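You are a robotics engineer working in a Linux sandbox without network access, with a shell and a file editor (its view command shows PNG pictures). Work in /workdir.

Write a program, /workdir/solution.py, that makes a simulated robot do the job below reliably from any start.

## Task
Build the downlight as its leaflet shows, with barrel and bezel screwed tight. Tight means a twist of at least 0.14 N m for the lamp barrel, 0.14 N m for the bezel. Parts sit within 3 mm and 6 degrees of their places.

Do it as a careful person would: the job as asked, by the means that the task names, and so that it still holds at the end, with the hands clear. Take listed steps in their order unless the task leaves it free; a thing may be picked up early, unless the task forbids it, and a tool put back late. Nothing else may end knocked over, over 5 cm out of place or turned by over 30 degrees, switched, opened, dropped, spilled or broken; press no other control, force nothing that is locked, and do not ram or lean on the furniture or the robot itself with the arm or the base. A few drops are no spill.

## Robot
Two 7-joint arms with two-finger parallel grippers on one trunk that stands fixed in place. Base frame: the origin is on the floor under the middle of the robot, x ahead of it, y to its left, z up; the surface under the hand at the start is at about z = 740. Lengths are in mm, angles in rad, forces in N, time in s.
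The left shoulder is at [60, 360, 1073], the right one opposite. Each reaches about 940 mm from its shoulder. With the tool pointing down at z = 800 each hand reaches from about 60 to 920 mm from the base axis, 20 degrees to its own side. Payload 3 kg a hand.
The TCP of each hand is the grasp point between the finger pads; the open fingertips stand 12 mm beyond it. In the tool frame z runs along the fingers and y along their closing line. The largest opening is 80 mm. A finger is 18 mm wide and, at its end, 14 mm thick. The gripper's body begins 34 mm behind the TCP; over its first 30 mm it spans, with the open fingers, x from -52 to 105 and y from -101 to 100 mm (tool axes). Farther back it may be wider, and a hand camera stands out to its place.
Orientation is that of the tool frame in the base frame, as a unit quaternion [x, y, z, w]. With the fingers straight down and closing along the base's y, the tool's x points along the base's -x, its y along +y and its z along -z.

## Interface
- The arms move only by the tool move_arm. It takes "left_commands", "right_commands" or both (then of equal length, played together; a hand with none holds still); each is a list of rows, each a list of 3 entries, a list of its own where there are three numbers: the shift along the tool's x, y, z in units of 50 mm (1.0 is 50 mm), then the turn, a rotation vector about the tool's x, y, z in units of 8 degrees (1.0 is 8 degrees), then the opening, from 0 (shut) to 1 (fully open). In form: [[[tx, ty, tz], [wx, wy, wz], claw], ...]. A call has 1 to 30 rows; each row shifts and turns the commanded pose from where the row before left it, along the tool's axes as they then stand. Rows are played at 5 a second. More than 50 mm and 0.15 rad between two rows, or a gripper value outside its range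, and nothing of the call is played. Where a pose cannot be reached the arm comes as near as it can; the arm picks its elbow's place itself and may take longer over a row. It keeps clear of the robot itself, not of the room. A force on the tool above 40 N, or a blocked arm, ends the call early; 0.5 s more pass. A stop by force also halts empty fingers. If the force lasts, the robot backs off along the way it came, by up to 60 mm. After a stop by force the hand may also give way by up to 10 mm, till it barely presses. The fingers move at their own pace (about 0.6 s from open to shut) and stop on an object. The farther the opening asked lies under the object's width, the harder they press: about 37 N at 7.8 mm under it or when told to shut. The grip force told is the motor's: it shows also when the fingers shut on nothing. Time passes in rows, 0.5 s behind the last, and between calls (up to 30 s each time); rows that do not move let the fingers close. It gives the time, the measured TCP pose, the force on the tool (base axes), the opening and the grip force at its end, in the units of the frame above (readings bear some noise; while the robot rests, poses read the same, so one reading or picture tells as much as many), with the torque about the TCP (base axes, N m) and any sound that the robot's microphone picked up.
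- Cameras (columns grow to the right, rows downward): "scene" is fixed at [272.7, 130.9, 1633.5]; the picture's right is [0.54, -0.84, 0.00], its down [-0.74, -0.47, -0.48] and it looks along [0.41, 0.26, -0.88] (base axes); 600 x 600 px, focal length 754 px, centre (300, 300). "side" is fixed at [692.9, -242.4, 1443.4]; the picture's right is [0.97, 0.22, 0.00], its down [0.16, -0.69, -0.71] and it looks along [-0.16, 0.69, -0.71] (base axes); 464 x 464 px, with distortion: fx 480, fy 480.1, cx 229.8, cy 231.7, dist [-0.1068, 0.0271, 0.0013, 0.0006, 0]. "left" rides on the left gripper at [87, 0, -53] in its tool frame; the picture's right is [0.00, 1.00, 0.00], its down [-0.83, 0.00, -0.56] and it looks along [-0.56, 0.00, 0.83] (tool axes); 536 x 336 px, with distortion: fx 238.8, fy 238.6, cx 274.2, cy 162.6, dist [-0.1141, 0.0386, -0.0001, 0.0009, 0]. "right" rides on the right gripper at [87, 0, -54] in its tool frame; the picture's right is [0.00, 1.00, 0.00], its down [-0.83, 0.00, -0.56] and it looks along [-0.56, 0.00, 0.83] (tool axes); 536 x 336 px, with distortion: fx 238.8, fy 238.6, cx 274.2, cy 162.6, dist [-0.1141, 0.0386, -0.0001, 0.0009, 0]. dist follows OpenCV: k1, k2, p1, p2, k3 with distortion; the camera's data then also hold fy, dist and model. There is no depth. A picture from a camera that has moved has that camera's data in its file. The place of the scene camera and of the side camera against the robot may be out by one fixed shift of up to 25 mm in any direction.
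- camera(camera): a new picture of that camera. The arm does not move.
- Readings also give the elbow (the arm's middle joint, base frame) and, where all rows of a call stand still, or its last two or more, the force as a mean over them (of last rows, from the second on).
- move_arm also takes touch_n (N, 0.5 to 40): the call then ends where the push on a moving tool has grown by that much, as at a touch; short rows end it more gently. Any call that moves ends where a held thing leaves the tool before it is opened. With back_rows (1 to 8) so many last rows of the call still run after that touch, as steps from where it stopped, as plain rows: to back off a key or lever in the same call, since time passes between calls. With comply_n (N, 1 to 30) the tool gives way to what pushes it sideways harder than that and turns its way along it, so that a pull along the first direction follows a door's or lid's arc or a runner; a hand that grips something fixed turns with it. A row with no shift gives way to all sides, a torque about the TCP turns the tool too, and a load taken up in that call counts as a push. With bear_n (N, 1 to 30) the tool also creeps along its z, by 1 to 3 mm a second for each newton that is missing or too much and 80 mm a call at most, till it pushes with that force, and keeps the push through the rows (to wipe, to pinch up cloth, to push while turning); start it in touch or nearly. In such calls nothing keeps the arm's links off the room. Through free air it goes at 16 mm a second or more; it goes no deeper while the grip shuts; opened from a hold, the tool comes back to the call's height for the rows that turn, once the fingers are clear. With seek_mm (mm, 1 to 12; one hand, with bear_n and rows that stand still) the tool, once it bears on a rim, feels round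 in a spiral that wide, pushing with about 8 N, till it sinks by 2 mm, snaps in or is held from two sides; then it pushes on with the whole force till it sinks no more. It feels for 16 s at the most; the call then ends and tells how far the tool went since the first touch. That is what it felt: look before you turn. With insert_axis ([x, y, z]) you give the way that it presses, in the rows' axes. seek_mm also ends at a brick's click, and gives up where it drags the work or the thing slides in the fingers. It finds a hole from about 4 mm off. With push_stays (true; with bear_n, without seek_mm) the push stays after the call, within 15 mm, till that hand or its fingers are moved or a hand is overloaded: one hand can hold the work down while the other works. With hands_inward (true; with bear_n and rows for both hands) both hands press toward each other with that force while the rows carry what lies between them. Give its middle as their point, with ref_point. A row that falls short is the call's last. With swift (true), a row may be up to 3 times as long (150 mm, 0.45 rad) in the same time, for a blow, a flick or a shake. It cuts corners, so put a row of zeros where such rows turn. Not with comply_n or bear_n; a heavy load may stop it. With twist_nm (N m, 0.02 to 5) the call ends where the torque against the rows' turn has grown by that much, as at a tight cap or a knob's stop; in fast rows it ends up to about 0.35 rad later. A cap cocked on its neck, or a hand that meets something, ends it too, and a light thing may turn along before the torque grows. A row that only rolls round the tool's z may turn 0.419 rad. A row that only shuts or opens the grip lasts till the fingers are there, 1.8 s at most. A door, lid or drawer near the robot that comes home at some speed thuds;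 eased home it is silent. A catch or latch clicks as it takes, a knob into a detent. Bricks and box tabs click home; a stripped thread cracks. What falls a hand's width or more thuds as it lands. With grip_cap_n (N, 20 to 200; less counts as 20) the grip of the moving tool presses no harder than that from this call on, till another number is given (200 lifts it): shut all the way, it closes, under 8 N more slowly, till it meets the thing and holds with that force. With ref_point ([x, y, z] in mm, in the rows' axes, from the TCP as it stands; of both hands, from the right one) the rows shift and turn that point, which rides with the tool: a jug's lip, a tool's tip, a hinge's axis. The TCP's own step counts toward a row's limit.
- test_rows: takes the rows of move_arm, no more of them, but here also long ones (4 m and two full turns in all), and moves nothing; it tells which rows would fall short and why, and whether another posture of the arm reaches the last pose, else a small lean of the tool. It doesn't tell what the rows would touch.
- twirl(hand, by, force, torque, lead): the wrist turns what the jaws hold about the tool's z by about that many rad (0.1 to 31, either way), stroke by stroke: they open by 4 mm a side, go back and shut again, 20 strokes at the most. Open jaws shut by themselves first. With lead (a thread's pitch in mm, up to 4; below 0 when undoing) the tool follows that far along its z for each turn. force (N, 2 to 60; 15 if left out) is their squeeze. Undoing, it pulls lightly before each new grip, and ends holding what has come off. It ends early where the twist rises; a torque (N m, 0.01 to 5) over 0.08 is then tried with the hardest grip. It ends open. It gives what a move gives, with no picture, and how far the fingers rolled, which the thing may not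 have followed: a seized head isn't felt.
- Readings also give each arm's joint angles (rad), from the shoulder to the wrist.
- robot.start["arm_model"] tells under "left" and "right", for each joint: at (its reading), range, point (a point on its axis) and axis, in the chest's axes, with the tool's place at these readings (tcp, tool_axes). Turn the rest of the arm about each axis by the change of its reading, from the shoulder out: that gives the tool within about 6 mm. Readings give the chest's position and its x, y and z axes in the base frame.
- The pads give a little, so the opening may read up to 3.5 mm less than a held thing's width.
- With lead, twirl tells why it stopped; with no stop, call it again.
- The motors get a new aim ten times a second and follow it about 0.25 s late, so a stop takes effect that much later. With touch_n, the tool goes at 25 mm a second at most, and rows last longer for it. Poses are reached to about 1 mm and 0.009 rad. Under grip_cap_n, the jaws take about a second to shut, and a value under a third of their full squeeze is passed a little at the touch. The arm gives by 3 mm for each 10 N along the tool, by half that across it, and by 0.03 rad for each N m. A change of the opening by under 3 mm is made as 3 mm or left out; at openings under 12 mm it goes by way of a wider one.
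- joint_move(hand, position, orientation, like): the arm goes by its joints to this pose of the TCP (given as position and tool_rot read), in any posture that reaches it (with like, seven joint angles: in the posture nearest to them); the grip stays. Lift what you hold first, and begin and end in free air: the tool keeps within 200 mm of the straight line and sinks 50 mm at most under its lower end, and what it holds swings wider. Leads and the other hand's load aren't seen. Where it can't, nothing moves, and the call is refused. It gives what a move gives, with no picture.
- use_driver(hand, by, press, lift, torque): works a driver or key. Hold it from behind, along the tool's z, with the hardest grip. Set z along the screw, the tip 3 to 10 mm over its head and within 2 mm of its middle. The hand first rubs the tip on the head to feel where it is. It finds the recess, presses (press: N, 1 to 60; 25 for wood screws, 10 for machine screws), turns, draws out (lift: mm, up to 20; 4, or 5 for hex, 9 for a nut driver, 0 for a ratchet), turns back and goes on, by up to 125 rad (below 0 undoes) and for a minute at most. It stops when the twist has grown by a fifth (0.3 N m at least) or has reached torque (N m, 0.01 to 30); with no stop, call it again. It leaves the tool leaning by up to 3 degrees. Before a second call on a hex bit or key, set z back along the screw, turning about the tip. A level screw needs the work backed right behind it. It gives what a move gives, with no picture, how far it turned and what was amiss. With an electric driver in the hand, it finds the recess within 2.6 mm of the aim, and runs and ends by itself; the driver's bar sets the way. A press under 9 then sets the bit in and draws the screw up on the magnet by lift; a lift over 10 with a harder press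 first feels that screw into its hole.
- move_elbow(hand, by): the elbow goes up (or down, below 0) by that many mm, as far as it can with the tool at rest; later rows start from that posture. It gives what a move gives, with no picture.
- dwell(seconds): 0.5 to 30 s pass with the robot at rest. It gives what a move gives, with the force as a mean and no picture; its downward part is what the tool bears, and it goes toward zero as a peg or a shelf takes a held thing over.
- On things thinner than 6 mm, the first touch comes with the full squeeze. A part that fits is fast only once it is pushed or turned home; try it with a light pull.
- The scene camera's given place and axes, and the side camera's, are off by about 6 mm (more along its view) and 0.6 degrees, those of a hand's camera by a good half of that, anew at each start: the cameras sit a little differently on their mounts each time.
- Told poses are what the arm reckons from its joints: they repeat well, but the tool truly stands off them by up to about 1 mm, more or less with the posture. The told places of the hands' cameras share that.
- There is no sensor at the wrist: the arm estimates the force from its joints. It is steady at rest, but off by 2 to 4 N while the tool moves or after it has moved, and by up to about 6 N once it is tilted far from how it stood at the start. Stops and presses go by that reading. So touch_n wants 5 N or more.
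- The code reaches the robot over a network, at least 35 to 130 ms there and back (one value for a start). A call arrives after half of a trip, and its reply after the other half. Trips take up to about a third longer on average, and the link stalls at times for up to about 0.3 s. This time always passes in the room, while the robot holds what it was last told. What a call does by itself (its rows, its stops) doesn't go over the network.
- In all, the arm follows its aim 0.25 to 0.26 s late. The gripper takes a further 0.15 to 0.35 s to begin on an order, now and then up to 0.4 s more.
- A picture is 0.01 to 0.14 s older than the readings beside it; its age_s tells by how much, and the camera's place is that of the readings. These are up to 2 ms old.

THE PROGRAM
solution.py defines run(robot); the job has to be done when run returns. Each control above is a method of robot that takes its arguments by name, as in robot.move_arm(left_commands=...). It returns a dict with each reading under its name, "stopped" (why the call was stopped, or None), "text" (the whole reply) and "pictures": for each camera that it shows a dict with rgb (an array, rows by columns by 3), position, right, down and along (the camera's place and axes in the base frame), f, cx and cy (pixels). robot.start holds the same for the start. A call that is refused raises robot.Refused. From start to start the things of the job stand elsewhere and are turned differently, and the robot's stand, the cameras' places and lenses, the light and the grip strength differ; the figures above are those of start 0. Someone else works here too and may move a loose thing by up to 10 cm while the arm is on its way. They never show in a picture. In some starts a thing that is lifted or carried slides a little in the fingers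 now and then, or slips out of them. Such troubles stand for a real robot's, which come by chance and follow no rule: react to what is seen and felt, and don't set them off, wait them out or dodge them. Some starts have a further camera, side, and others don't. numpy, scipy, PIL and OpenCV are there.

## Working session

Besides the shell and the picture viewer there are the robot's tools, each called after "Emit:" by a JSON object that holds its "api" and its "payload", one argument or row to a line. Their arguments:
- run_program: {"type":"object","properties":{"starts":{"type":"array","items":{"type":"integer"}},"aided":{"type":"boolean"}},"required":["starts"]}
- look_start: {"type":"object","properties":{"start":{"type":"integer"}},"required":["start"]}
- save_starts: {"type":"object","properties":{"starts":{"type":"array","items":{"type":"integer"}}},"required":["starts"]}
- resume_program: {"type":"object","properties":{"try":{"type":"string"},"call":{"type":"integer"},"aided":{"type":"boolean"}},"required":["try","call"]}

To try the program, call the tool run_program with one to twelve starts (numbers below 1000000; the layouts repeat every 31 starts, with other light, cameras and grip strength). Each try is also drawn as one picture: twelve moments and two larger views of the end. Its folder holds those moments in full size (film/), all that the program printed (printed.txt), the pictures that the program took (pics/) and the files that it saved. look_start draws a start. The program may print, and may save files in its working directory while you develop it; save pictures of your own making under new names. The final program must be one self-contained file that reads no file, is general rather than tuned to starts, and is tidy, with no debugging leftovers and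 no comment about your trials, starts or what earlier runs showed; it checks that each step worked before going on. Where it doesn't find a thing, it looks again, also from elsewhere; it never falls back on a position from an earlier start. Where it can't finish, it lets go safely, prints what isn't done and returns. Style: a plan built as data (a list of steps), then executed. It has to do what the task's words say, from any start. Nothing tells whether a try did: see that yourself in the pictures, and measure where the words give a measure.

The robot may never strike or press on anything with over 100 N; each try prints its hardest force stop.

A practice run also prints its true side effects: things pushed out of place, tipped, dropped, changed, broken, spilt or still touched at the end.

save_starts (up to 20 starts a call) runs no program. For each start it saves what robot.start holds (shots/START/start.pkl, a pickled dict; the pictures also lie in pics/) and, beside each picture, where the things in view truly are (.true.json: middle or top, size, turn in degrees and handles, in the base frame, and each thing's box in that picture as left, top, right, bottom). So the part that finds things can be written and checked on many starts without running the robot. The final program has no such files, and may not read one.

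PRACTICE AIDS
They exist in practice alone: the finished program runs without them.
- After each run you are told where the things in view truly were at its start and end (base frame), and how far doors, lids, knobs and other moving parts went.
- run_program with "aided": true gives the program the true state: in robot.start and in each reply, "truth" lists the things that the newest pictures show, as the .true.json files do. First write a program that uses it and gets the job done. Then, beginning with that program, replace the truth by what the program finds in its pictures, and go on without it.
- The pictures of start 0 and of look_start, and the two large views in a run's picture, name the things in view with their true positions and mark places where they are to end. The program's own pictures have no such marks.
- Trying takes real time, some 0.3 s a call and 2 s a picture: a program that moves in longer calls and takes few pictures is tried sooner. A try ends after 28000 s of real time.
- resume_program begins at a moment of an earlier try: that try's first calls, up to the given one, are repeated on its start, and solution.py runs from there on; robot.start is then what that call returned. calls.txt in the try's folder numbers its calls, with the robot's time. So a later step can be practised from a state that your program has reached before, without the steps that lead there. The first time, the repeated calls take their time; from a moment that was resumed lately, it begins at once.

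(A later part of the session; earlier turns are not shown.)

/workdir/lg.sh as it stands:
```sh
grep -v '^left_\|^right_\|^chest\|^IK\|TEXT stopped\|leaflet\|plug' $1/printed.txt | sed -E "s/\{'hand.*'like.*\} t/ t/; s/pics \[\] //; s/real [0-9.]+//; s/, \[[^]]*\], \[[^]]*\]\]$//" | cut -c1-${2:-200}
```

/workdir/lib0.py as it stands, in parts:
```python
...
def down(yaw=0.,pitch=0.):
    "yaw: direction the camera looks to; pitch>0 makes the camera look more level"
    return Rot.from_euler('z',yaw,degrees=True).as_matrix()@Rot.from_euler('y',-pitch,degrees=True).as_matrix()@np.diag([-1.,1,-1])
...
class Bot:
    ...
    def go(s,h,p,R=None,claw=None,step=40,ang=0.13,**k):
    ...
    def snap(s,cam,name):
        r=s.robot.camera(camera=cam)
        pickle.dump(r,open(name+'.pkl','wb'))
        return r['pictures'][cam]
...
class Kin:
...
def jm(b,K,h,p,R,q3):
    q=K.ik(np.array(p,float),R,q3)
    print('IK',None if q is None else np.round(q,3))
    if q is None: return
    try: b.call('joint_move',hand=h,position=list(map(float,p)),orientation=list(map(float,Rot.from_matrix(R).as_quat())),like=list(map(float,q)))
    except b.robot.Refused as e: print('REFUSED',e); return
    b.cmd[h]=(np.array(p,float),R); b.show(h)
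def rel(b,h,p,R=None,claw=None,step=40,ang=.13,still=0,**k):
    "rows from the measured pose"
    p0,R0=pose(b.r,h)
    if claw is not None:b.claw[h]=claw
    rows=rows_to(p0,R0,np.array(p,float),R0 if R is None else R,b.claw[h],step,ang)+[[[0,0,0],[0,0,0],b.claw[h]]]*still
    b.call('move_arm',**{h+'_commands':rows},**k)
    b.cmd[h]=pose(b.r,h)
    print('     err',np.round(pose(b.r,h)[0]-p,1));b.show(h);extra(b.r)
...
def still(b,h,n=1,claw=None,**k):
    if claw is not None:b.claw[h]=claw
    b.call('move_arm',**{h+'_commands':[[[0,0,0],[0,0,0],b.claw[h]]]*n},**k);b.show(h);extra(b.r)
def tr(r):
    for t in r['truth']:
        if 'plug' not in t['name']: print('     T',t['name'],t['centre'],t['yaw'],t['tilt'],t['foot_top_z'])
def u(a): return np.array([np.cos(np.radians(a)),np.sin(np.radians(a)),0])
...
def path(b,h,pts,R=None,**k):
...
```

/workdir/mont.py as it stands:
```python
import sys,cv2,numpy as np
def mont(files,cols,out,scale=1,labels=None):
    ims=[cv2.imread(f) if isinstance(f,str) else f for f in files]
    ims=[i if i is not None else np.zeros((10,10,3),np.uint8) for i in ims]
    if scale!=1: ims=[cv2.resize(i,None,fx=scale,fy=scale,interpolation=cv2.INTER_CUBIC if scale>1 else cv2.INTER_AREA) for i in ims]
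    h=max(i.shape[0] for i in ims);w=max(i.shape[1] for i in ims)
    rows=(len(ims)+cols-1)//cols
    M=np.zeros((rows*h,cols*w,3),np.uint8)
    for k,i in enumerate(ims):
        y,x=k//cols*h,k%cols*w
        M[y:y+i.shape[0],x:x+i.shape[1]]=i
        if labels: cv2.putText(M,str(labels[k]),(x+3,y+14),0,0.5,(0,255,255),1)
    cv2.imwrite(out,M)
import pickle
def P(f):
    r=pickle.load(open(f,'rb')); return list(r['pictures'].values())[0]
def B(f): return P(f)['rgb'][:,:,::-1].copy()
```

View /workdir/pics/m1.png

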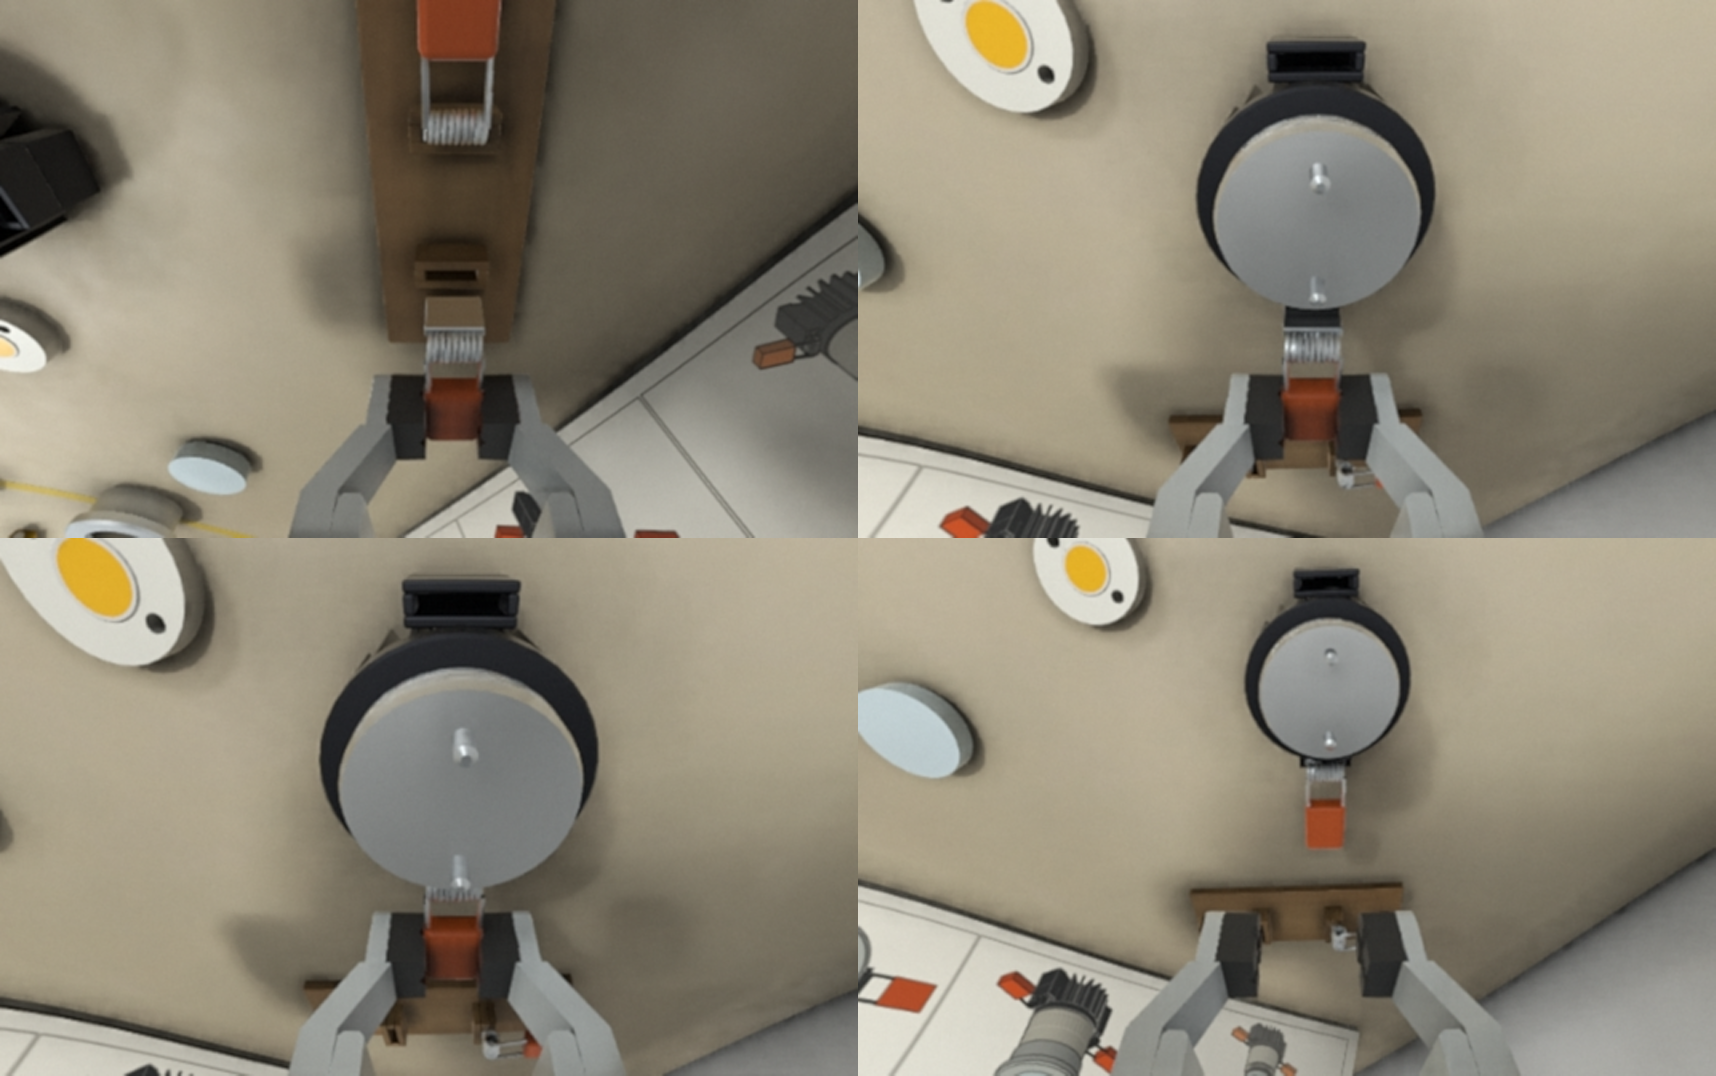

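View /workdir/pics/l.png

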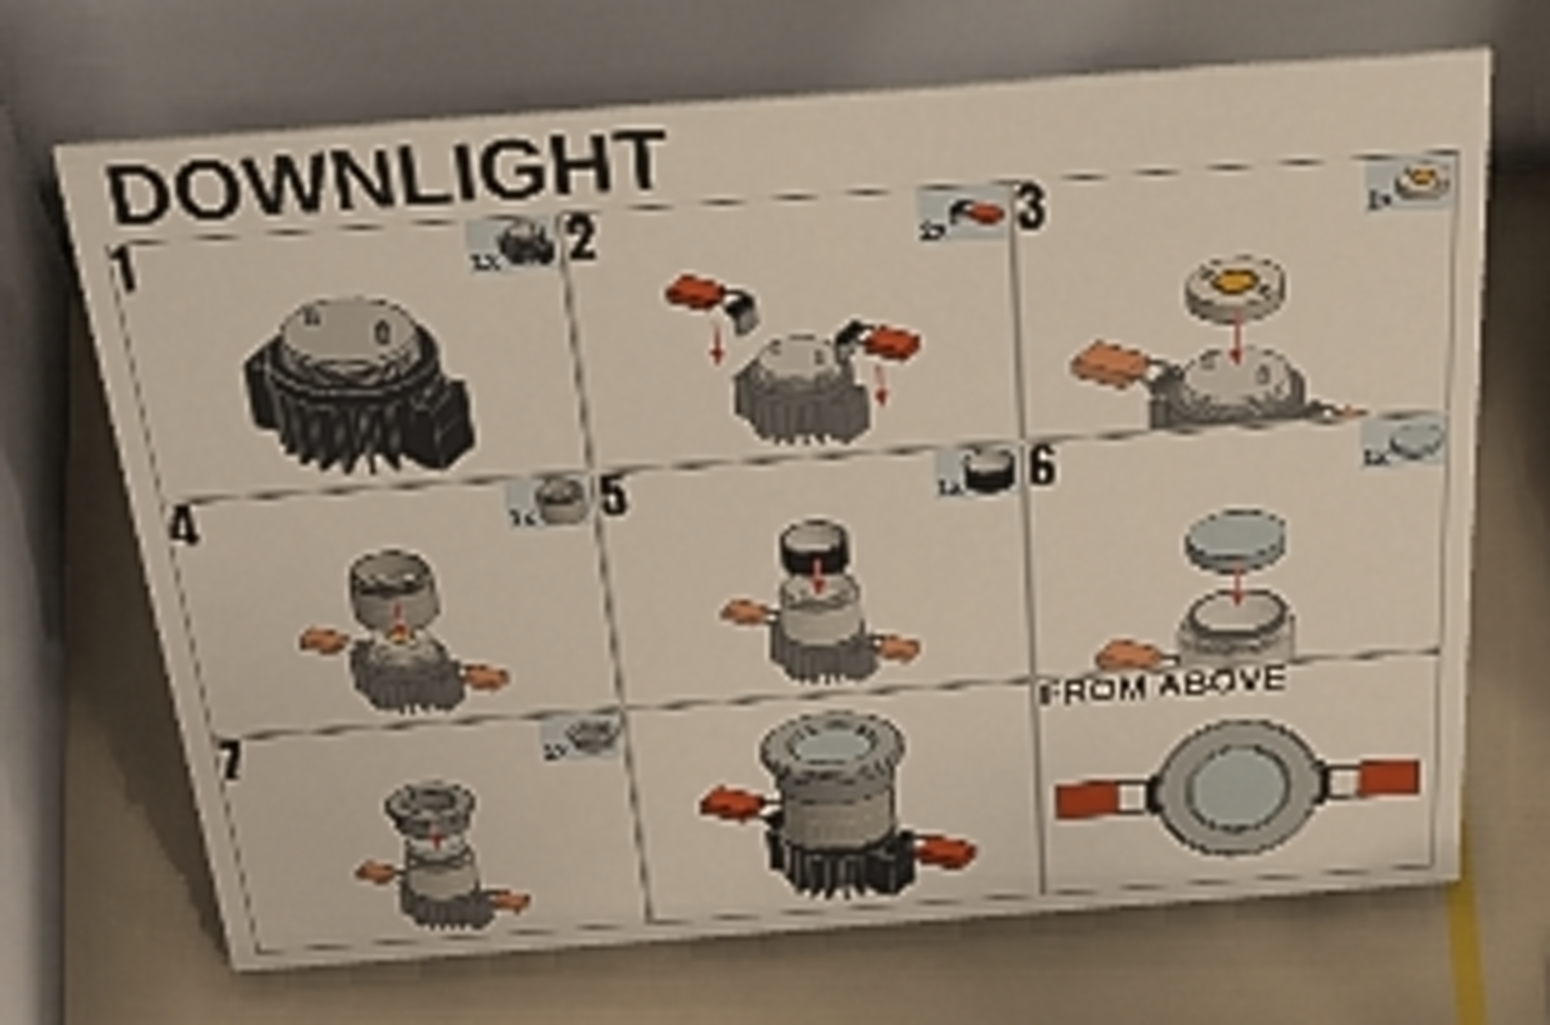

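```bash
cd /workdir; bash lg.sh runs/008_start2 220 | sed -n 20,110p; ls runs/008_start2/pics runs/008_start2/film
```

```text
    want [683.4 333.1 789.4] err [0.4 0.5 0.4] [-0.03  0.11 -0.09]
move_arm {} t 18.5 stop None 
    want [683.4 333.1 785.4] err [ 0.3  0.5 -0.2] [-0.03  0.11 -0.2 ]
move_arm {} t 20.9 stop None 
     z 784.4 err [ 0.1  0.4 -0.2] [0.3, 0.6, -0.6] [0.05, 0.08, 0.01] 14.1
move_arm {} t 23.1 stop None 
     z 783.4 err [ 0.5 -0.  -0.2] [0.1, 1.2, -0.2] [-0.13, -0.06, -0.08] 14.1
move_arm {} t 25.4 stop None 
     z 782.4 err [ 0.3  0.1 -0.3] [0.3, 0.9, -0.4] [-0.09, -0.02, 0.01] 14.1
move_arm {} t 27.6 stop None 
     z 781.4 err [-0.3 -0.6 -0.3] [0.7, 1.6, 0.6] [-0.07, 0.15, -0.08] 14.1
move_arm {} t 29.8 stop None 
     z 780.4 err [-0.2 -0.7 -0.4] [0.1, 1.4, -0.1] [-0.07, -0.14, -0.06] 14.1
move_arm {} t 32.0 stop None 
     z 779.4 err [-0.   0.3 -1.5] [-0.5, 0.8, -0.8] [-0.24, -0.09, -0.19] 14.1
move_arm {} t 34.3 stop None 
     z 778.4 err [-0.3  0.5 -1.6] [-0.4, 0.2, -0.5] [-0.1, -0.06, -0.15] 14.1
move_arm {} t 36.5 stop None 
     z 777.4 err [-0.2  0.7 -1.4] [-0.2, 0.5, -0.1] [-0.11, -0.04, -0.14] 14.1
move_arm {} t 38.7 stop None 
     z 776.4 err [-0.2  0.4 -1.7] [0.0, 1.0, 0.2] [-0.12, 0.03, -0.08] 14.1
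move_arm {} t 41.0 stop None 
     z 775.4 err [-0.2  0.4 -1.5] [-0.2, 1.6, 0.5] [-0.12, -0.13, -0.05] 14.1
move_arm {} t 43.2 stop None 
     z 774.4 err [-0.1  0.6 -2.2] [0.2, 1.4, 1.1] [-0.11, 0.07, -0.1] 14.1
move_arm {} t 45.4 stop None 
     z 773.4 err [-0.1  0.6 -1.3] [0.0, 1.5, 2.8] [-0.14, 0.1, -0.11] 14.1
move_arm {} t 47.6 stop None 
     z 772.4 err [ 0.1  0.5 -0.4] [-0.6, 1.6, 5.0] [-0.17, 0.15, -0.12] 14.1
move_arm {} t 49.9 stop None 
     z 771.4 err [0.2 0.4 0.6] [-1.1, 1.8, 7.1] [-0.21, 0.21, -0.12] 14.1
     T heat sink [634.0, 306.0, 763.0] -150.0 0 [740.0, 787.0]
     T led module [641.0, 227.0, 744.0] 75.0 0 [740.0, 748.0]
     T spring clip [674.0, 329.0, 763.0] 30.0 0 [754.0, 772.0]
     T spring clip [737.0, 404.0, 754.0] 123.0 0 [745.0, 763.0]
     T reflector [607.0, 58.0, 750.0] 119.0 0 [740.0, 760.0]
     T frosted lens [735.0, 175.0, 746.0] -84.0 0 [740.0, 752.0]
     T lamp barrel [492.0, 272.0, 757.0] 101.0 0 [740.0, 774.0]
     T bezel [708.0, 77.0, 750.0] 153.0 0 [740.0, 761.0]
     T clip holder [757.0, 372.0, 748.0] -57.0 0 [740.0, 756.0]
move_arm {} t 51.8 stop None 
    [[683.4, 333.4, 772.0], [-0.257, 0.966, -0.001, -0.003], [-0.2, 1.6, 0.1], [-0.07, 0.06, -0.1], 28.1, 0.4
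move_arm {} t 52.8 stop None 
    want [683.4 333.1 829.4] err [-0.8 -0.1 -3.6] [-0.22 -0.06 -0.2 ]
     T heat sink [631.0, 310.0, 763.0] -148.0 0 [740.0, 786.0]
     T led module [641.0, 227.0, 744.0] 75.0 0 [740.0, 748.0]
     T spring clip [671.0, 335.0, 762.0] 32.0 4 [751.0, 772.0]
     T spring clip [737.0, 404.0, 754.0] 123.0 0 [745.0, 763.0]
     T reflector [607.0, 58.0, 750.0] 119.0 0 [740.0, 760.0]
     T frosted lens [735.0, 175.0, 746.0] -84.0 0 [740.0, 752.0]
     T lamp barrel [492.0, 272.0, 757.0] 101.0 0 [740.0, 774.0]
     T bezel [708.0, 77.0, 750.0] 153.0 0 [740.0, 761.0]
     T clip holder [757.0, 372.0, 748.0] -57.0 0 [740.0, 756.0]
joint_move  t 56.1 stop None 
    [[732.7, 410.8, 829.0], [0.477, 0.879, -0.001, 0.002], [0.1, 0.2, 0.4], [0.03, -0.05, -0.08], 28.1, 0.0
move_arm {} t 57.1 stop None 
    want [733.2 410.5 799.4] err [-0.4 -0.2 -0.3] [-0.16 -0.05  0.18]
move_arm {} t 58.0 stop None 
    want [733.2 410.5 769.4] err [-0.5 -0.3 -0.1] [-0.16 -0.05  0.18]
move_arm {} t 59.3 stop None 
    want [733.2 410.5 763.4] err [-0.4 -0.2 -0.3] [-0.16 -0.05  0.18]
move_arm {} t 60.7 stop None 
    [[732.7, 410.3, 763.0], [0.476, 0.88, -0.001, 0.001], [0.0, -0.7, -0.1], [0.04, -0.06, -0.09], 14.4, 25.1
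move_arm {} t 62.7 stop None 
    want [733.2 410.5 784.4] err [ 0.1  0.1 -0.4] [-0.16 -0.05  0.18]
move_arm {} t 63.9 stop None 
    want [733.2 410.5 839.4] err [-0.4  0.  -0.6] [-0.26  0.01  0.13]
joint_move  t 67.0 stop None 
    [[587.8, 277.8, 819.4], [-0.255, 0.967, -0.002, -0.001], [0.3, 0.7, 0.7], [0.0, -0.03, 0.01], 14.4, 24.9
move_arm {} t 68.0 stop None 
    want [587.5 277.7 789.4] err [-0.2  0.2 -0.1] [-0.22 -0.06  0.13]
move_arm {} t 68.8 stop None 
    want [587.5 277.7 785.4] err [-0.4  0.2  0. ] [-0.22 -0.06  0.13]
move_arm {} t 71.2 stop None 
     z 784.4 err [-0.2 -0.2  0.1] [1.3, -0.6, -0.8] [0.11, 0.12, -0.09] 14.4
move_arm {} t 73.4 stop None 
     z 783.4 err [-0.4 -0.2 -0.1] [0.9, -0.2, -0.1] [0.11, 0.12, -0.03] 14.4
move_arm {} t 75.7 stop None 
     z 782.4 err [ 0.   0.1 -0.1] [0.9, -0.2, -0.2] [0.14, 0.14, 0.03] 14.4
move_arm {} t 77.9 stop None 
     z 781.4 err [ 0.3 -0.   0.5] [0.5, -0.2, 2.6] [0.1, 0.08, 0.06] 14.4
move_arm {} t 80.1 stop None 
     z 780.4 err [ 0.3 -0.   1.3] [-0.2, -0.1, 4.7] [0.11, 0.03, 0.08] 14.4
move_arm {} t 82.3 stop None 
     z 779.4 err [ 0.6 -0.1  2. ] [-0.6, -0.1, 6.4] [0.14, 0.01, 0.07] 14.4
     T heat sink [631.0, 310.0, 763.0] -148.0 0 [740.0, 787.0]
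     T led module [641.0, 227.0, 744.0] 75.0 0 [740.0, 748.0]
     T spring clip [671.0, 335.0, 762.0] 32.0 4 [751.0, 772.0]
     T spring clip [595.0, 282.0, 773.0] -150.0 1 [763.0, 782.0]
     T reflector [607.0, 58.0, 750.0] 119.0 0 [740.0, 760.0]
     T frosted lens [735.0, 175.0, 746.0] -84.0 0 [740.0, 752.0]
runs/008_start2/film:
00_0s.png
01_6s.png
02_19s.png
03_25s.png
04_32s.png
05_45s.png
06_52s.png
07_63s.png
08_68s.png
09_73s.png
10_85s.png
11_86s.png

runs/008_start2/pics:
000_left.json
000_left.png
000_right.json
000_right.png
000_scene.json
000_scene.png
000_side.json
000_side.png
010_left.json
010_left.png
016_left.json
016_left.png
035_left.json
035_left.png
036_left.json
036_left.png
040_left.json
040_left.png
041_left.json
041_left.png
050_left.json
050_left.png
056_left.json
056_left.png
065_left.json
065_left.png
066_left.json
066_left.png
070_left.json
070_left.png
071_left.json
071_left.png
```

```bash
cd /workdir; python -c "
from mont import *
ims=[B('runs/004_start2/hs%d.pkl'%n)[40:300,130:420] for n in range(13)]+[B('runs/004_start2/clip%d.pkl'%n)[40:300,130:420] for n in range(5)]
ims=[(255*(i/255.)**0.6).astype('uint8') for i in ims]
mont(ims,5,'pics/m1.png',1.3,range(18))"
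```

```text
(no output)
```

View /workdir/pics/m1.png

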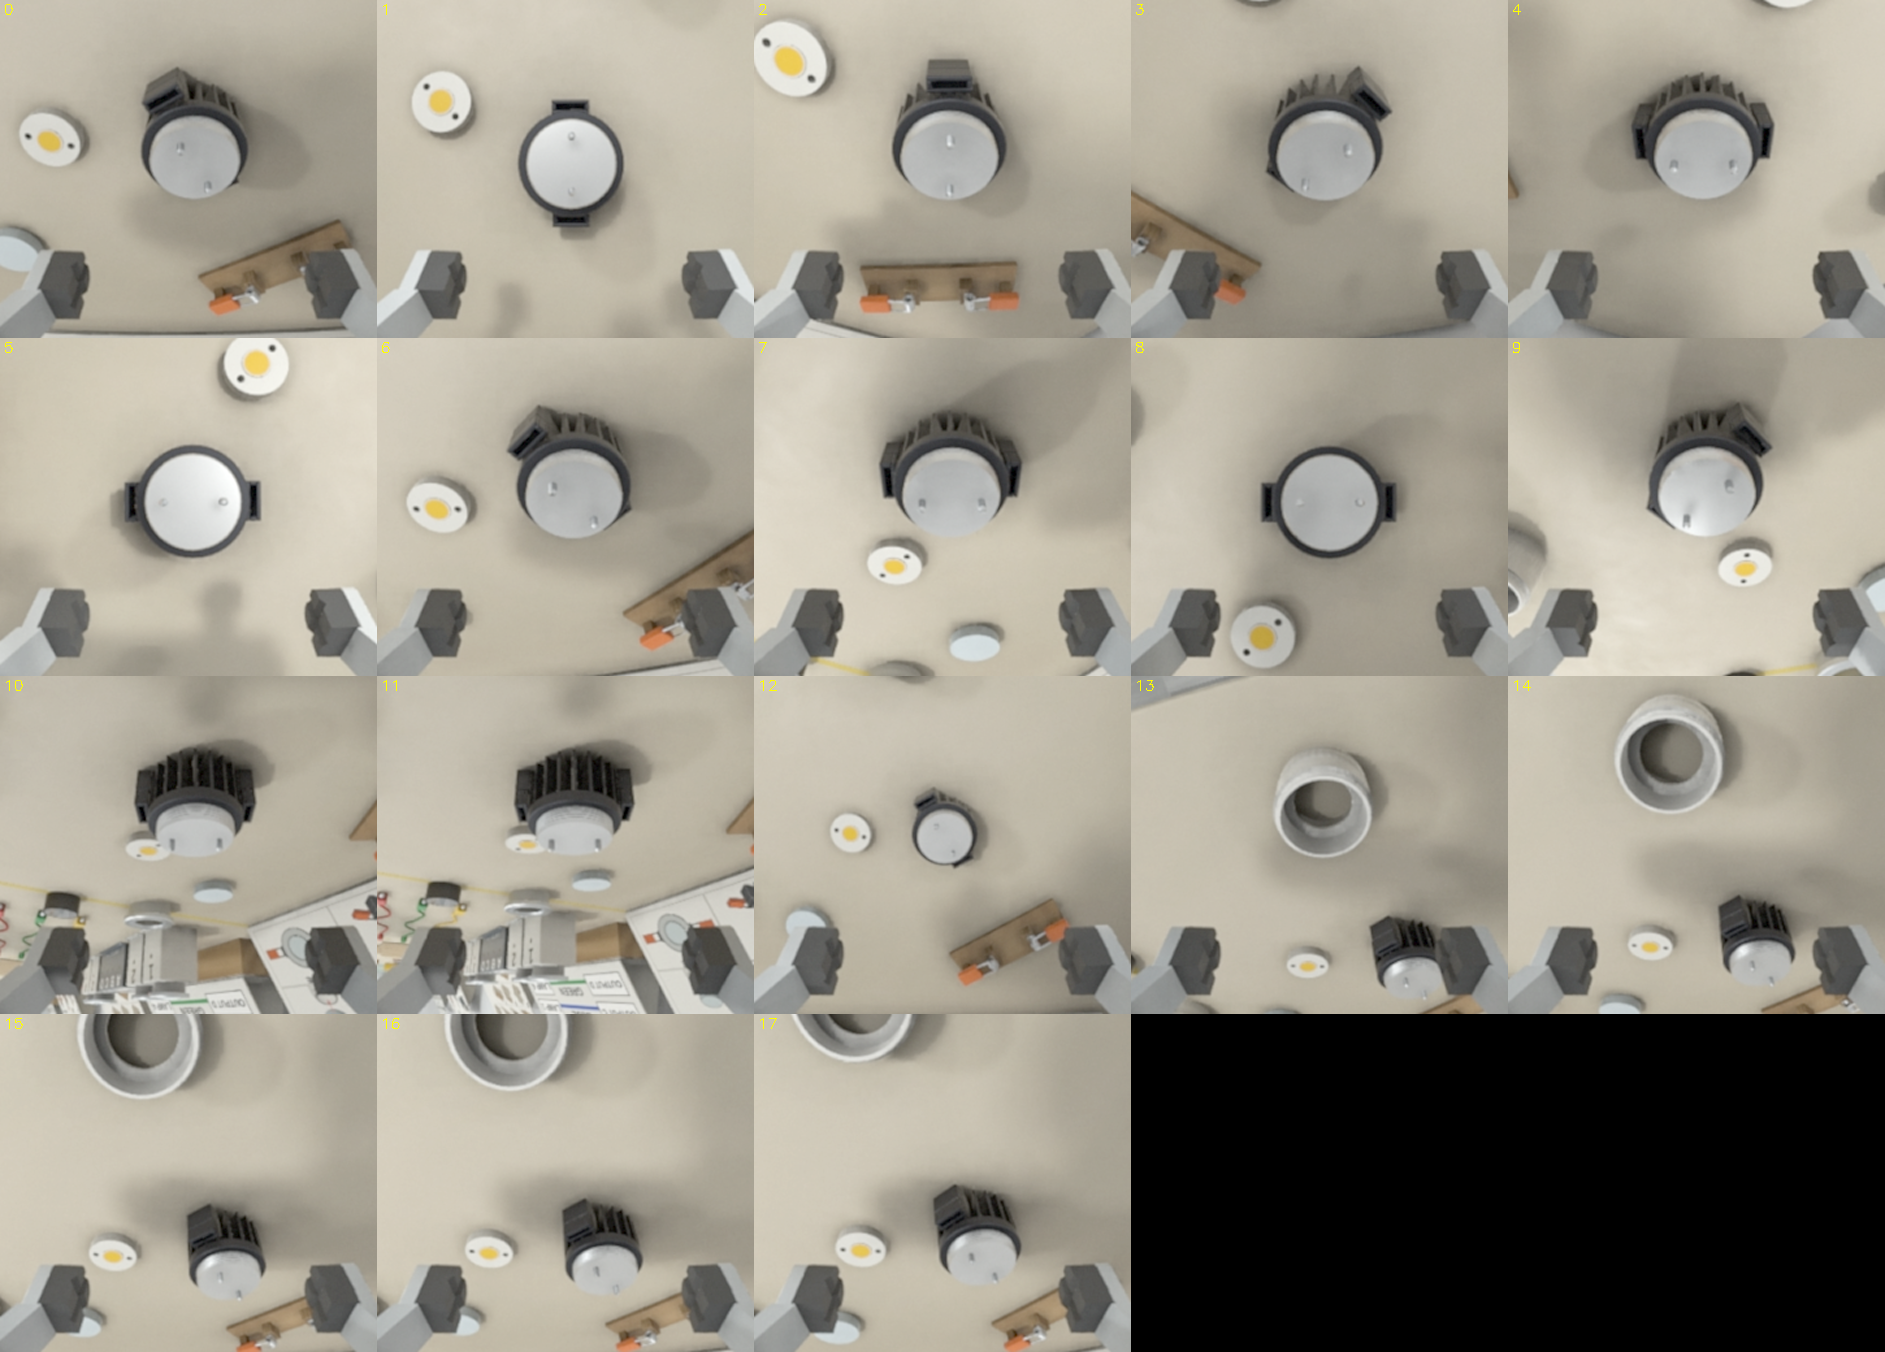

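```bash
cd /workdir; cat > solution.py <<'E'
import sys; sys.path.insert(0,'/workdir')
from lib0 import *
def run(robot):
    b=Bot(robot) if 'left_position' in robot.start else None
    L='left';b.v=False
    hs=np.array([632.4,308.7,739.4])
    t=hs+u(32)*32
    b.go(L,t+Z*70,down(32),claw=0)
    still(b,L,3)
    b.go(L,t+Z*48)
    z=48
    for i in range(16):
        z-=1
        path(b,L,[t+Z*z]*3)
        if i%2: tr({'truth':[x for x in robot.camera(camera='scene')['truth'] if x['name'] in('heat sink','spring clip')]})
        if b.r['stopped']:break
    b.go(L,t+Z*90); tr(b.robot.camera(camera=L)); b.snap(L,'out')
E
```

```text
(no output)
```

Emit:
{"api": "resume_program", "payload": {
  "try": "008_start2",
  "call": 31,
  "aided": true
}}

```text
start 2: the program ran to its end; ended at 78 s after 30 calls; force stops 0; side effects: none; picture: runs/009_start2/film.png
truly, at the start (base frame, mm): heat sink middle [634.0, 307.0, 763.0], turned -150.0 degrees; led module middle [641.0, 227.0, 744.0], turned 75.0 degrees; spring clip middle [778.0, 339.0, 754.0], turned -57.0 degrees; spring clip middle [737.0, 404.0, 754.0], turned 123.0 degrees; reflector middle [607.0, 58.0, 750.0], turned 119.0 degrees; frosted lens middle [735.0, 175.0, 746.0], turned -84.0 degrees; lamp barrel middle [492.0, 272.0, 757.0], turned 101.0 degrees; bezel middle [708.0, 77.0, 750.0], turned 153.0 degrees; red plug middle [540.0, -22.0, 746.0], turned 90.0 degrees; green plug middle [592.0, -22.0, 746.0], turned 90.0 degrees; blue plug middle [488.0, -22.0, 746.0], turned 90.0 degrees; yellow plug middle [644.0, -22.0, 746.0], turned 90.0 degrees
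truly, at the end (base frame, mm): heat sink middle [631.0, 310.0, 763.0], turned -148.0 degrees; led module middle [641.0, 227.0, 744.0], turned 75.0 degrees; spring clip middle [671.0, 335.0, 762.0], turned 32.0 degrees; spring clip middle [737.0, 404.0, 754.0], turned 123.0 degrees; reflector middle [607.0, 58.0, 750.0], turned 119.0 degrees; frosted lens middle [735.0, 175.0, 746.0], turned -84.0 degrees; lamp barrel middle [492.0, 272.0, 757.0], turned 101.0 degrees; bezel middle [708.0, 77.0, 750.0], turned 153.0 degrees; clip holder middle [757.0, 372.0, 748.0], turned -57.0 degrees; downlight leaflet middle [960.0, 279.0, 873.0], turned -89.0 degrees; yellow plug middle [644.0, -22.0, 746.0], turned 90.0 degrees; green plug middle [592.0, -22.0, 746.0], turned 90.0 degrees; red plug middle [540.0, -22.0, 746.0], turned 90.0 degrees; blue plug middle [488.0, -22.0, 746.0], turned 90.0 degrees
4.0] 123.0 0 [745.0, 763.0]
move_arm {} t 67.8 stop None pics [] real 0.8
     z 778.4 err [0.8 0.3 6.1] [-3.6, 0.4, 11.2] [0.02, 0.13, -0.05] 0.0
move_arm {} t 69.1 stop None pics [] real 0.8
     z 777.4 err [0.9 0.3 7.1] [-4.5, 0.6, 13.3] [0.01, 0.15, -0.06] 0.0
     T heat sink [631.0, 310.0, 763.0] -148.0 0 [740.0, 787.0]
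     T spring clip [671.0, 335.0, 761.0] 32.0 5 [750.0, 772.0]
     T spring clip [737.0, 404.0, 754.0] 123.0 0 [745.0, 763.0]
move_arm {} t 70.4 stop None pics [] real 0.8
     z 776.4 err [1.  0.2 8.1] [-5.1, 0.8, 15.3] [-0.02, 0.17, -0.07] 0.0
move_arm {} t 71.7 stop None pics [] real 0.8
     z 775.4 err [1.3 0.2 9.1] [-5.8, 0.9, 17.3] [-0.02, 0.2, -0.08] 0.0
     T heat sink [632.0, 310.0, 763.0] -148.0 0 [740.0, 786.0]
     T spring clip [671.0, 335.0, 761.0] 32.0 5 [750.0, 772.0]
     T spring clip [737.0, 404.0, 754.0] 123.0 0 [745.0, 763.0]
move_arm {} t 73.0 stop None pics [] real 0.8
     z 774.4 err [ 1.2  0.2 10.1] [-4.4, 1.1, 18.8] [-0.02, 0.22, -0.06] 0.0
move_arm {} t 74.3 stop None pics [] real 0.8
     z 773.4 err [ 1.2  0.2 11.1] [-5.3, 1.1, 21.1] [-0.02, 0.23, -0.08] 0.0
     T heat sink [632.0, 310.0, 763.0] -148.0 0 [740.0, 786.0]
     T spring clip [671.0, 335.0, 761.0] 32.0 5 [750.0, 772.0]
     T spring clip [737.0, 404.0, 754.0] 123.0 0 [745.0, 763.0]
move_arm {} t 75.6 stop None pics [] real 0.8
     z 772.4 err [ 1.2  0.3 12.1] [-6.3, 1.3, 23.1] [-0.02, 0.25, -0.06] 0.0
move_arm {} t 76.9 stop None pics [] real 0.7
     z 771.4 err [ 1.2  0.3 13.1] [-7.2, 1.4, 25.4] [-0.04, 0.3, -0.07] 0.0
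     T heat sink [632.0, 310.0, 763.0] -149.0 0 [740.0, 786.0]
     T spring clip [671.0, 335.0, 761.0] 31.0 5 [750.0, 772.0]
     T spring clip [737.0, 404.0, 754.0] 123.0 0 [745.0, 763.0]
move_arm {} t 78.0 stop None pics [] real 0.5
    want [659.5 325.7 829.4] err [0.1 0.6 0.7] [0.3  0.2  0.16]
     T heat sink [631.0, 310.0, 763.0] -148.0 0 [740.0, 786.0]
     T led module [641.0, 227.0, 744.0] 75.0 0 [740.0, 748.0]
     T spring clip [671.0, 335.0, 762.0] 32.0 4 [751.0, 772.0]
     T spring clip [737.0, 404.0, 754.0] 123.0 0 [745.0, 763.0]
     T reflector [607.0, 58.0, 750.0] 119.0 0 [740.0, 760.0]
     T frosted lens [735.0, 175.0, 746.0] -84.0 0 [740.0, 752.0]
     T lamp barrel [492.0, 272.0, 757.0] 101.0 0 [740.0, 774.0]
     T bezel [708.0, 77.0, 750.0] 153.0 0 [740.0, 761.0]
     T clip holder [757.0, 372.0, 748.0] -57.0 0 [740.0, 756.0]
     T downlight leaflet [960.0, 279.0, 873.0] -89.0 0 [740.0, 1005.0]
```

```bash
cd /workdir; grep -i "sound\|click" runs/009_start2/printed.txt | head; cat > solution.py <<'E'
import sys; sys.path.insert(0,'/workdir')
from lib0 import *
def run(robot):
    b=Bot(robot)
    L='left';b.v=False
    hs=np.array([632.4,308.7,739.4])
    R=down(32,20)
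    tip=hs+u(32)*28.5
    t=tip-R@np.array([9,0,12.])
    b.go(L,t+Z*60,R,claw=0)
    still(b,L,3)
    b.go(L,t+Z*36); b.snap(L,'a')
    z=36
    for i in range(14):
        z-=1.5
        path(b,L,[t+Z*z]*3)
        if i%2: tr({'truth':[x for x in robot.camera(camera='scene')['truth'] if x['name'] in('heat sink','spring clip')][:2]})
        if b.r['stopped']:break
    b.snap(L,'b')
    b.go(L,t+Z*90); tr(b.robot.camera(camera=L)); b.snap(L,'out')
E
```

```text
(no output)
```

Emit:
{"api": "resume_program", "payload": {
  "try": "008_start2",
  "call": 31,
  "aided": true
}}

```text
start 2: the program ran to its end; ended at 76 s after 29 calls; force stops 0; side effects: none; picture: runs/010_start2/film.png
truly, at the start (base frame, mm): heat sink middle [634.0, 307.0, 763.0], turned -150.0 degrees; led module middle [641.0, 227.0, 744.0], turned 75.0 degrees; spring clip middle [778.0, 339.0, 754.0], turned -57.0 degrees; spring clip middle [737.0, 404.0, 754.0], turned 123.0 degrees; reflector middle [607.0, 58.0, 750.0], turned 119.0 degrees; frosted lens middle [735.0, 175.0, 746.0], turned -84.0 degrees; lamp barrel middle [492.0, 272.0, 757.0], turned 101.0 degrees; bezel middle [708.0, 77.0, 750.0], turned 153.0 degrees; red plug middle [540.0, -22.0, 746.0], turned 90.0 degrees; green plug middle [592.0, -22.0, 746.0], turned 90.0 degrees; blue plug middle [488.0, -22.0, 746.0], turned 90.0 degrees; yellow plug middle [644.0, -22.0, 746.0], turned 90.0 degrees
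truly, at the end (base frame, mm): heat sink middle [632.0, 310.0, 763.0], turned -148.0 degrees; led module middle [641.0, 227.0, 744.0], turned 75.0 degrees; spring clip middle [672.0, 334.0, 762.0], turned 32.0 degrees; spring clip middle [737.0, 404.0, 754.0], turned 123.0 degrees; reflector middle [607.0, 58.0, 750.0], turned 119.0 degrees; frosted lens middle [735.0, 175.0, 746.0], turned -84.0 degrees; lamp barrel middle [492.0, 272.0, 757.0], turned 101.0 degrees; bezel middle [708.0, 77.0, 750.0], turned 153.0 degrees; clip holder middle [757.0, 372.0, 748.0], turned -57.0 degrees; downlight leaflet middle [960.0, 279.0, 873.0], turned -89.0 degrees; yellow plug middle [644.0, -22.0, 746.0], turned 90.0 degrees; green plug middle [592.0, -22.0, 746.0], turned 90.0 degrees; red plug middle [540.0, -22.0, 746.0], turned 90.0 degrees; blue plug middle [488.0, -22.0, 746.0], turned 90.0 degrees
0.7, 0.8, 7.5] [0.07, 0.07, -0.02] 0.0
move_arm {} t 63.9 stop None pics [] real 0.8
     z 780.8 err [ 0.9 -0.2  6. ] [-1.6, 0.8, 11.7] [0.04, 0.11, 0.0] 0.0
     T heat sink [632.0, 310.0, 763.0] -148.0 1 [740.0, 787.0]
     T spring clip [671.0, 335.0, 761.0] 32.0 5 [751.0, 772.0]
move_arm {} t 65.2 stop None pics [] real 0.7
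     z 779.3 err [ 0.8 -0.3  7.5] [-0.9, 0.9, 13.4] [0.02, 0.11, 0.0] 0.0
move_arm {} t 66.5 stop None pics [] real 0.7
     z 777.8 err [ 1.5 -0.3  9.1] [-1.6, 1.0, 17.8] [0.04, 0.27, 0.09] 0.0
     T heat sink [632.0, 310.0, 764.0] -148.0 1 [740.0, 787.0]
     T spring clip [672.0, 335.0, 761.0] 32.0 5 [750.0, 772.0]
move_arm {} t 67.8 stop None pics [] real 0.7
     z 776.3 err [ 1.6 -0.3 10.5] [-1.6, 1.2, 19.5] [0.09, 0.27, 0.1] 0.0
move_arm {} t 69.0 stop None pics [] real 0.7
     z 774.8 err [ 2.  -0.3 12. ] [-2.1, 1.3, 23.4] [0.1, 0.31, 0.08] 0.0
     T heat sink [632.0, 310.0, 764.0] -148.0 1 [740.0, 788.0]
     T spring clip [672.0, 334.0, 761.0] 32.0 6 [750.0, 772.0]
move_arm {} t 70.4 stop None pics [] real 0.7
     z 773.3 err [ 2.1 -0.5 13.2] [-1.9, 1.2, 25.0] [0.09, 0.23, 0.08] 0.0
move_arm {} t 71.6 stop None pics [] real 0.7
     z 771.8 err [ 2.3 -0.5 14.6] [-2.2, 1.7, 28.9] [0.1, 0.25, 0.08] 0.0
     T heat sink [633.0, 310.0, 764.0] -148.0 1 [740.0, 788.0]
     T spring clip [672.0, 334.0, 761.0] 32.0 6 [750.0, 772.0]
move_arm {} t 73.0 stop None pics [] real 0.7
     z 770.3 err [ 2.6 -0.6 16.1] [-2.4, 1.8, 30.6] [0.07, 0.35, 0.06] 0.0
move_arm {} t 74.2 stop None pics [] real 0.7
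     z 768.8 err [ 3.1 -0.3 17.5] [-2.1, 0.9, 34.2] [0.16, 0.44, 0.12] 0.0
     T heat sink [633.0, 310.0, 764.0] -148.0 2 [740.0, 788.0]
     T spring clip [673.0, 334.0, 761.0] 32.0 7 [749.0, 772.0]
move_arm {} t 75.5 stop None pics [] real 0.6
    want [660.3 326.1 843.8] err [ 0.7  1.  -0.1] [0.18 0.15 0.23]
     T heat sink [632.0, 310.0, 763.0] -148.0 0 [740.0, 786.0]
     T led module [641.0, 227.0, 744.0] 75.0 0 [740.0, 748.0]
     T spring clip [672.0, 334.0, 762.0] 32.0 4 [751.0, 772.0]
     T spring clip [737.0, 404.0, 754.0] 123.0 0 [745.0, 763.0]
     T reflector [607.0, 58.0, 750.0] 119.0 0 [740.0, 760.0]
     T frosted lens [735.0, 175.0, 746.0] -84.0 0 [740.0, 752.0]
     T lamp barrel [492.0, 272.0, 757.0] 101.0 0 [740.0, 774.0]
     T bezel [708.0, 77.0, 750.0] 153.0 0 [740.0, 761.0]
     T clip holder [757.0, 372.0, 748.0] -57.0 0 [740.0, 756.0]
     T downlight leaflet [960.0, 279.0, 873.0] -89.0 0 [740.0, 1005.0]
```

```bash
cd /workdir; bash lg.sh runs/010_start2 | grep -v ^move_arm
```

```text
    want [660.3 326.1 813.8] err [0.3 0.5 1.1] [ 0.02 -0.13  0.19]
    [[660.6, 326.3, 814.6], [-0.272, 0.946, 0.049, 0.167], [1.2, 0.7, -0.9], [-0.07, 0.01, 0.05], 0.0, 18.7
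    want [660.3 326.1 789.8] err [ 0.6 -0.4  1.3] [0.18 0.15 0.23]
     z 788.3 err [ 0.3 -0.3  1.1] [-0.3, 0.6, 0.5] [0.02, 0.03, -0.1] 0.0
     z 786.8 err [ 0.2 -0.4  0.7] [0.8, 0.2, 0.7] [0.02, 0.04, 0.01] 0.0
     T heat sink [631.0, 310.0, 763.0] -148.0 0 [740.0, 786.0]
     T spring clip [671.0, 335.0, 762.0] 32.0 4 [751.0, 772.0]
     z 785.3 err [ 0.4 -0.3  1.7] [0.5, 0.0, 1.6] [0.05, 0.0, 0.0] 0.0
     z 783.8 err [ 0.5 -0.3  3.1] [-0.3, 0.6, 5.3] [0.02, 0.04, -0.03] 0.0
     T heat sink [631.0, 310.0, 763.0] -148.0 0 [740.0, 787.0]
     T spring clip [671.0, 335.0, 762.0] 32.0 4 [751.0, 772.0]
     z 782.3 err [ 0.6 -0.3  4.6] [-0.7, 0.8, 7.5] [0.07, 0.07, -0.02] 0.0
     z 780.8 err [ 0.9 -0.2  6. ] [-1.6, 0.8, 11.7] [0.04, 0.11, 0.0] 0.0
     T heat sink [632.0, 310.0, 763.0] -148.0 1 [740.0, 787.0]
     T spring clip [671.0, 335.0, 761.0] 32.0 5 [751.0, 772.0]
     z 779.3 err [ 0.8 -0.3  7.5] [-0.9, 0.9, 13.4] [0.02, 0.11, 0.0] 0.0
     z 777.8 err [ 1.5 -0.3  9.1] [-1.6, 1.0, 17.8] [0.04, 0.27, 0.09] 0.0
     T heat sink [632.0, 310.0, 764.0] -148.0 1 [740.0, 787.0]
     T spring clip [672.0, 335.0, 761.0] 32.0 5 [750.0, 772.0]
     z 776.3 err [ 1.6 -0.3 10.5] [-1.6, 1.2, 19.5] [0.09, 0.27, 0.1] 0.0
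     z 774.8 err [ 2.  -0.3 12. ] [-2.1, 1.3, 23.4] [0.1, 0.31, 0.08] 0.0
     T heat sink [632.0, 310.0, 764.0] -148.0 1 [740.0, 788.0]
     T spring clip [672.0, 334.0, 761.0] 32.0 6 [750.0, 772.0]
     z 773.3 err [ 2.1 -0.5 13.2] [-1.9, 1.2, 25.0] [0.09, 0.23, 0.08] 0.0
     z 771.8 err [ 2.3 -0.5 14.6] [-2.2, 1.7, 28.9] [0.1, 0.25, 0.08] 0.0
     T heat sink [633.0, 310.0, 764.0] -148.0 1 [740.0, 788.0]
     T spring clip [672.0, 334.0, 761.0] 32.0 6 [750.0, 772.0]
     z 770.3 err [ 2.6 -0.6 16.1] [-2.4, 1.8, 30.6] [0.07, 0.35, 0.06] 0.0
     z 768.8 err [ 3.1 -0.3 17.5] [-2.1, 0.9, 34.2] [0.16, 0.44, 0.12] 0.0
     T heat sink [633.0, 310.0, 764.0] -148.0 2 [740.0, 788.0]
     T spring clip [673.0, 334.0, 761.0] 32.0 7 [749.0, 772.0]
    want [660.3 326.1 843.8] err [ 0.7  1.  -0.1] [0.18 0.15 0.23]
     T heat sink [632.0, 310.0, 763.0] -148.0 0 [740.0, 786.0]
     T led module [641.0, 227.0, 744.0] 75.0 0 [740.0, 748.0]
     T spring clip [672.0, 334.0, 762.0] 32.0 4 [751.0, 772.0]
     T spring clip [737.0, 404.0, 754.0] 123.0 0 [745.0, 763.0]
     T reflector [607.0, 58.0, 750.0] 119.0 0 [740.0, 760.0]
     T frosted lens [735.0, 175.0, 746.0] -84.0 0 [740.0, 752.0]
     T lamp barrel [492.0, 272.0, 757.0] 101.0 0 [740.0, 774.0]
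     T bezel [708.0, 77.0, 750.0] 153.0 0 [740.0, 761.0]
     T clip holder [757.0, 372.0, 748.0] -57.0 0 [740.0, 756.0]
```

View /workdir/runs/010_start2/film.png

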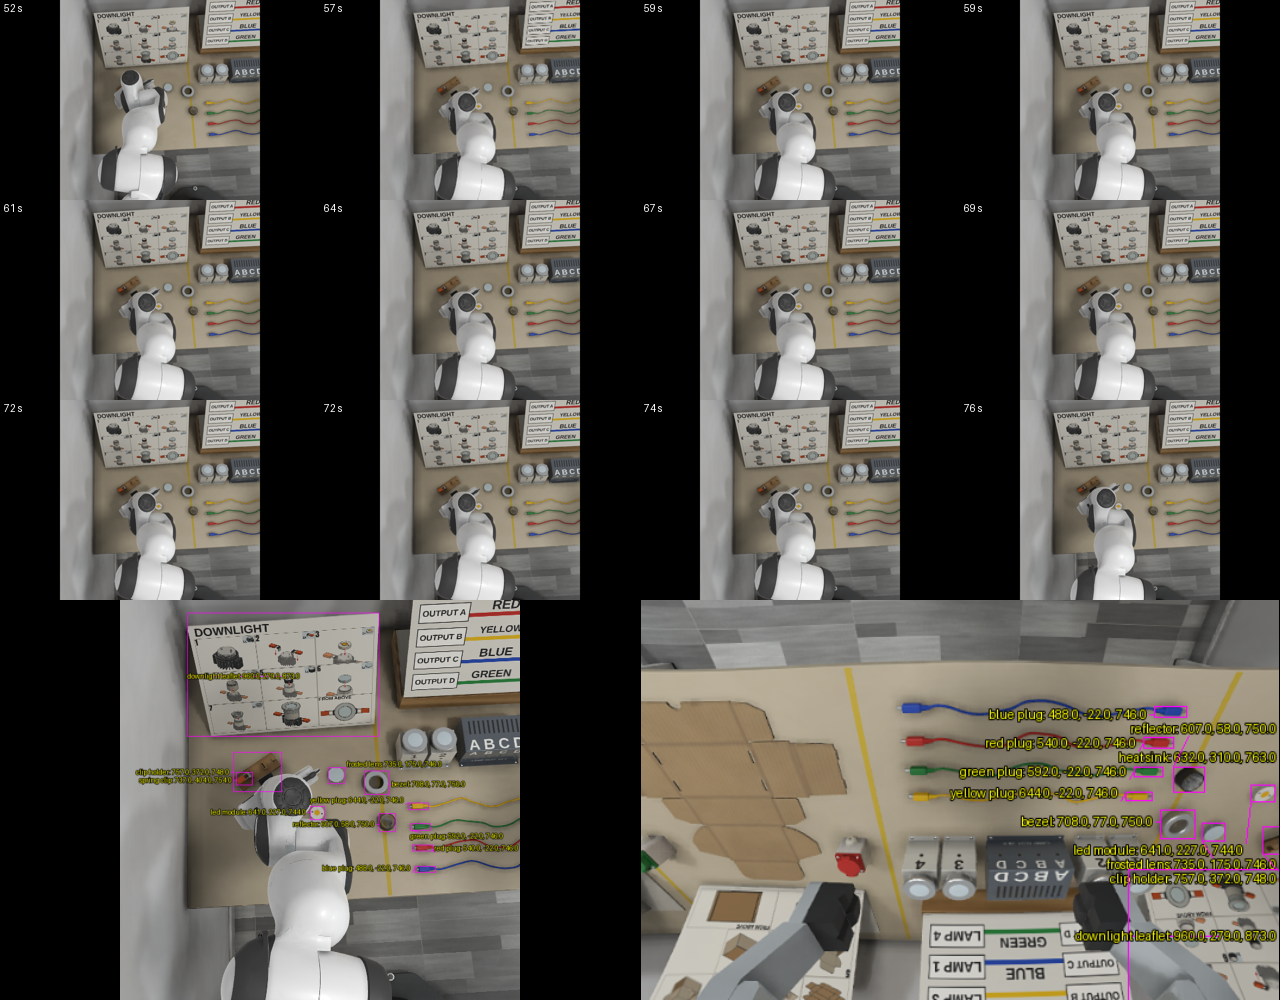

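```bash
cd /workdir; cat >> lib0.py <<'E'
def T(b,*names,cam='left'):
    r=b.robot.camera(camera=cam)
    tr({'truth':[x for x in r['truth'] if x['name'] in names]})
    return {x['name']:x for x in r['truth']}
def descend(b,h,t,z0,z1,dz=1.5,lag=2.0):
    z=z0
    while z>z1:
        z-=dz
        path(b,h,[t+Z*z]*3)
        if b.r['stopped'] or b.r[h+'_position'][2]-(t[2]+z)>lag: break
    return z
E
cat > solution.py <<'E'
import sys; sys.path.insert(0,'/workdir')
from lib0 import *
def run(robot):
    b=Bot(robot);K=Kin(robot.start,'left');L='left';b.v=False
    b.go('right',[450,-330,1100],down())
    hs=np.array([635.43,305.43,739.4]); led=np.array([641.96,225.74,739.4])
    jm(b,K,L,led+Z*80,down(-15),-0.3)
    b.go(L,led+Z*40,claw=0.6); b.snap(L,'l0')
    b.go(L,led+Z*13.5,step=6)
    still(b,L,2,claw=0); T(b,'led module')
    b.go(L,led+Z*80,step=10); b.snap(L,'l1')
    jm(b,K,L,hs+Z*80,down(-60),-0.3)
    b.go(L,hs+Z*64,step=6); b.snap(L,'l2'); T(b,'led module','heat sink')
    descend(b,L,hs,64,50); T(b,'led module','heat sink');b.snap(L,'l3')
    still(b,L,1,claw=0.6)
    rel(b,L,hs+Z*100); T(b,'led module','heat sink');b.snap(L,'l4')
    bar=np.array([493.2,270.7,739.4])
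    jm(b,K,L,bar+Z*90,down(-60),-0.3)
    b.go(L,bar+Z*60,claw=0.85); b.snap(L,'b0')
    b.go(L,bar+Z*24,step=8)
    still(b,L,2,claw=0); T(b,'lamp barrel')
    b.go(L,bar+Z*100,step=10); b.snap(L,'b1')
    jm(b,K,L,hs+Z*90,down(-60),-0.3)
    b.go(L,hs+Z*76,step=6); b.snap(L,'b2'); T(b,'led module','heat sink','lamp barrel')
    descend(b,L,hs,76,50); T(b,'led module','heat sink','lamp barrel');b.snap(L,'b3')
E
```

```text
(no output)
```

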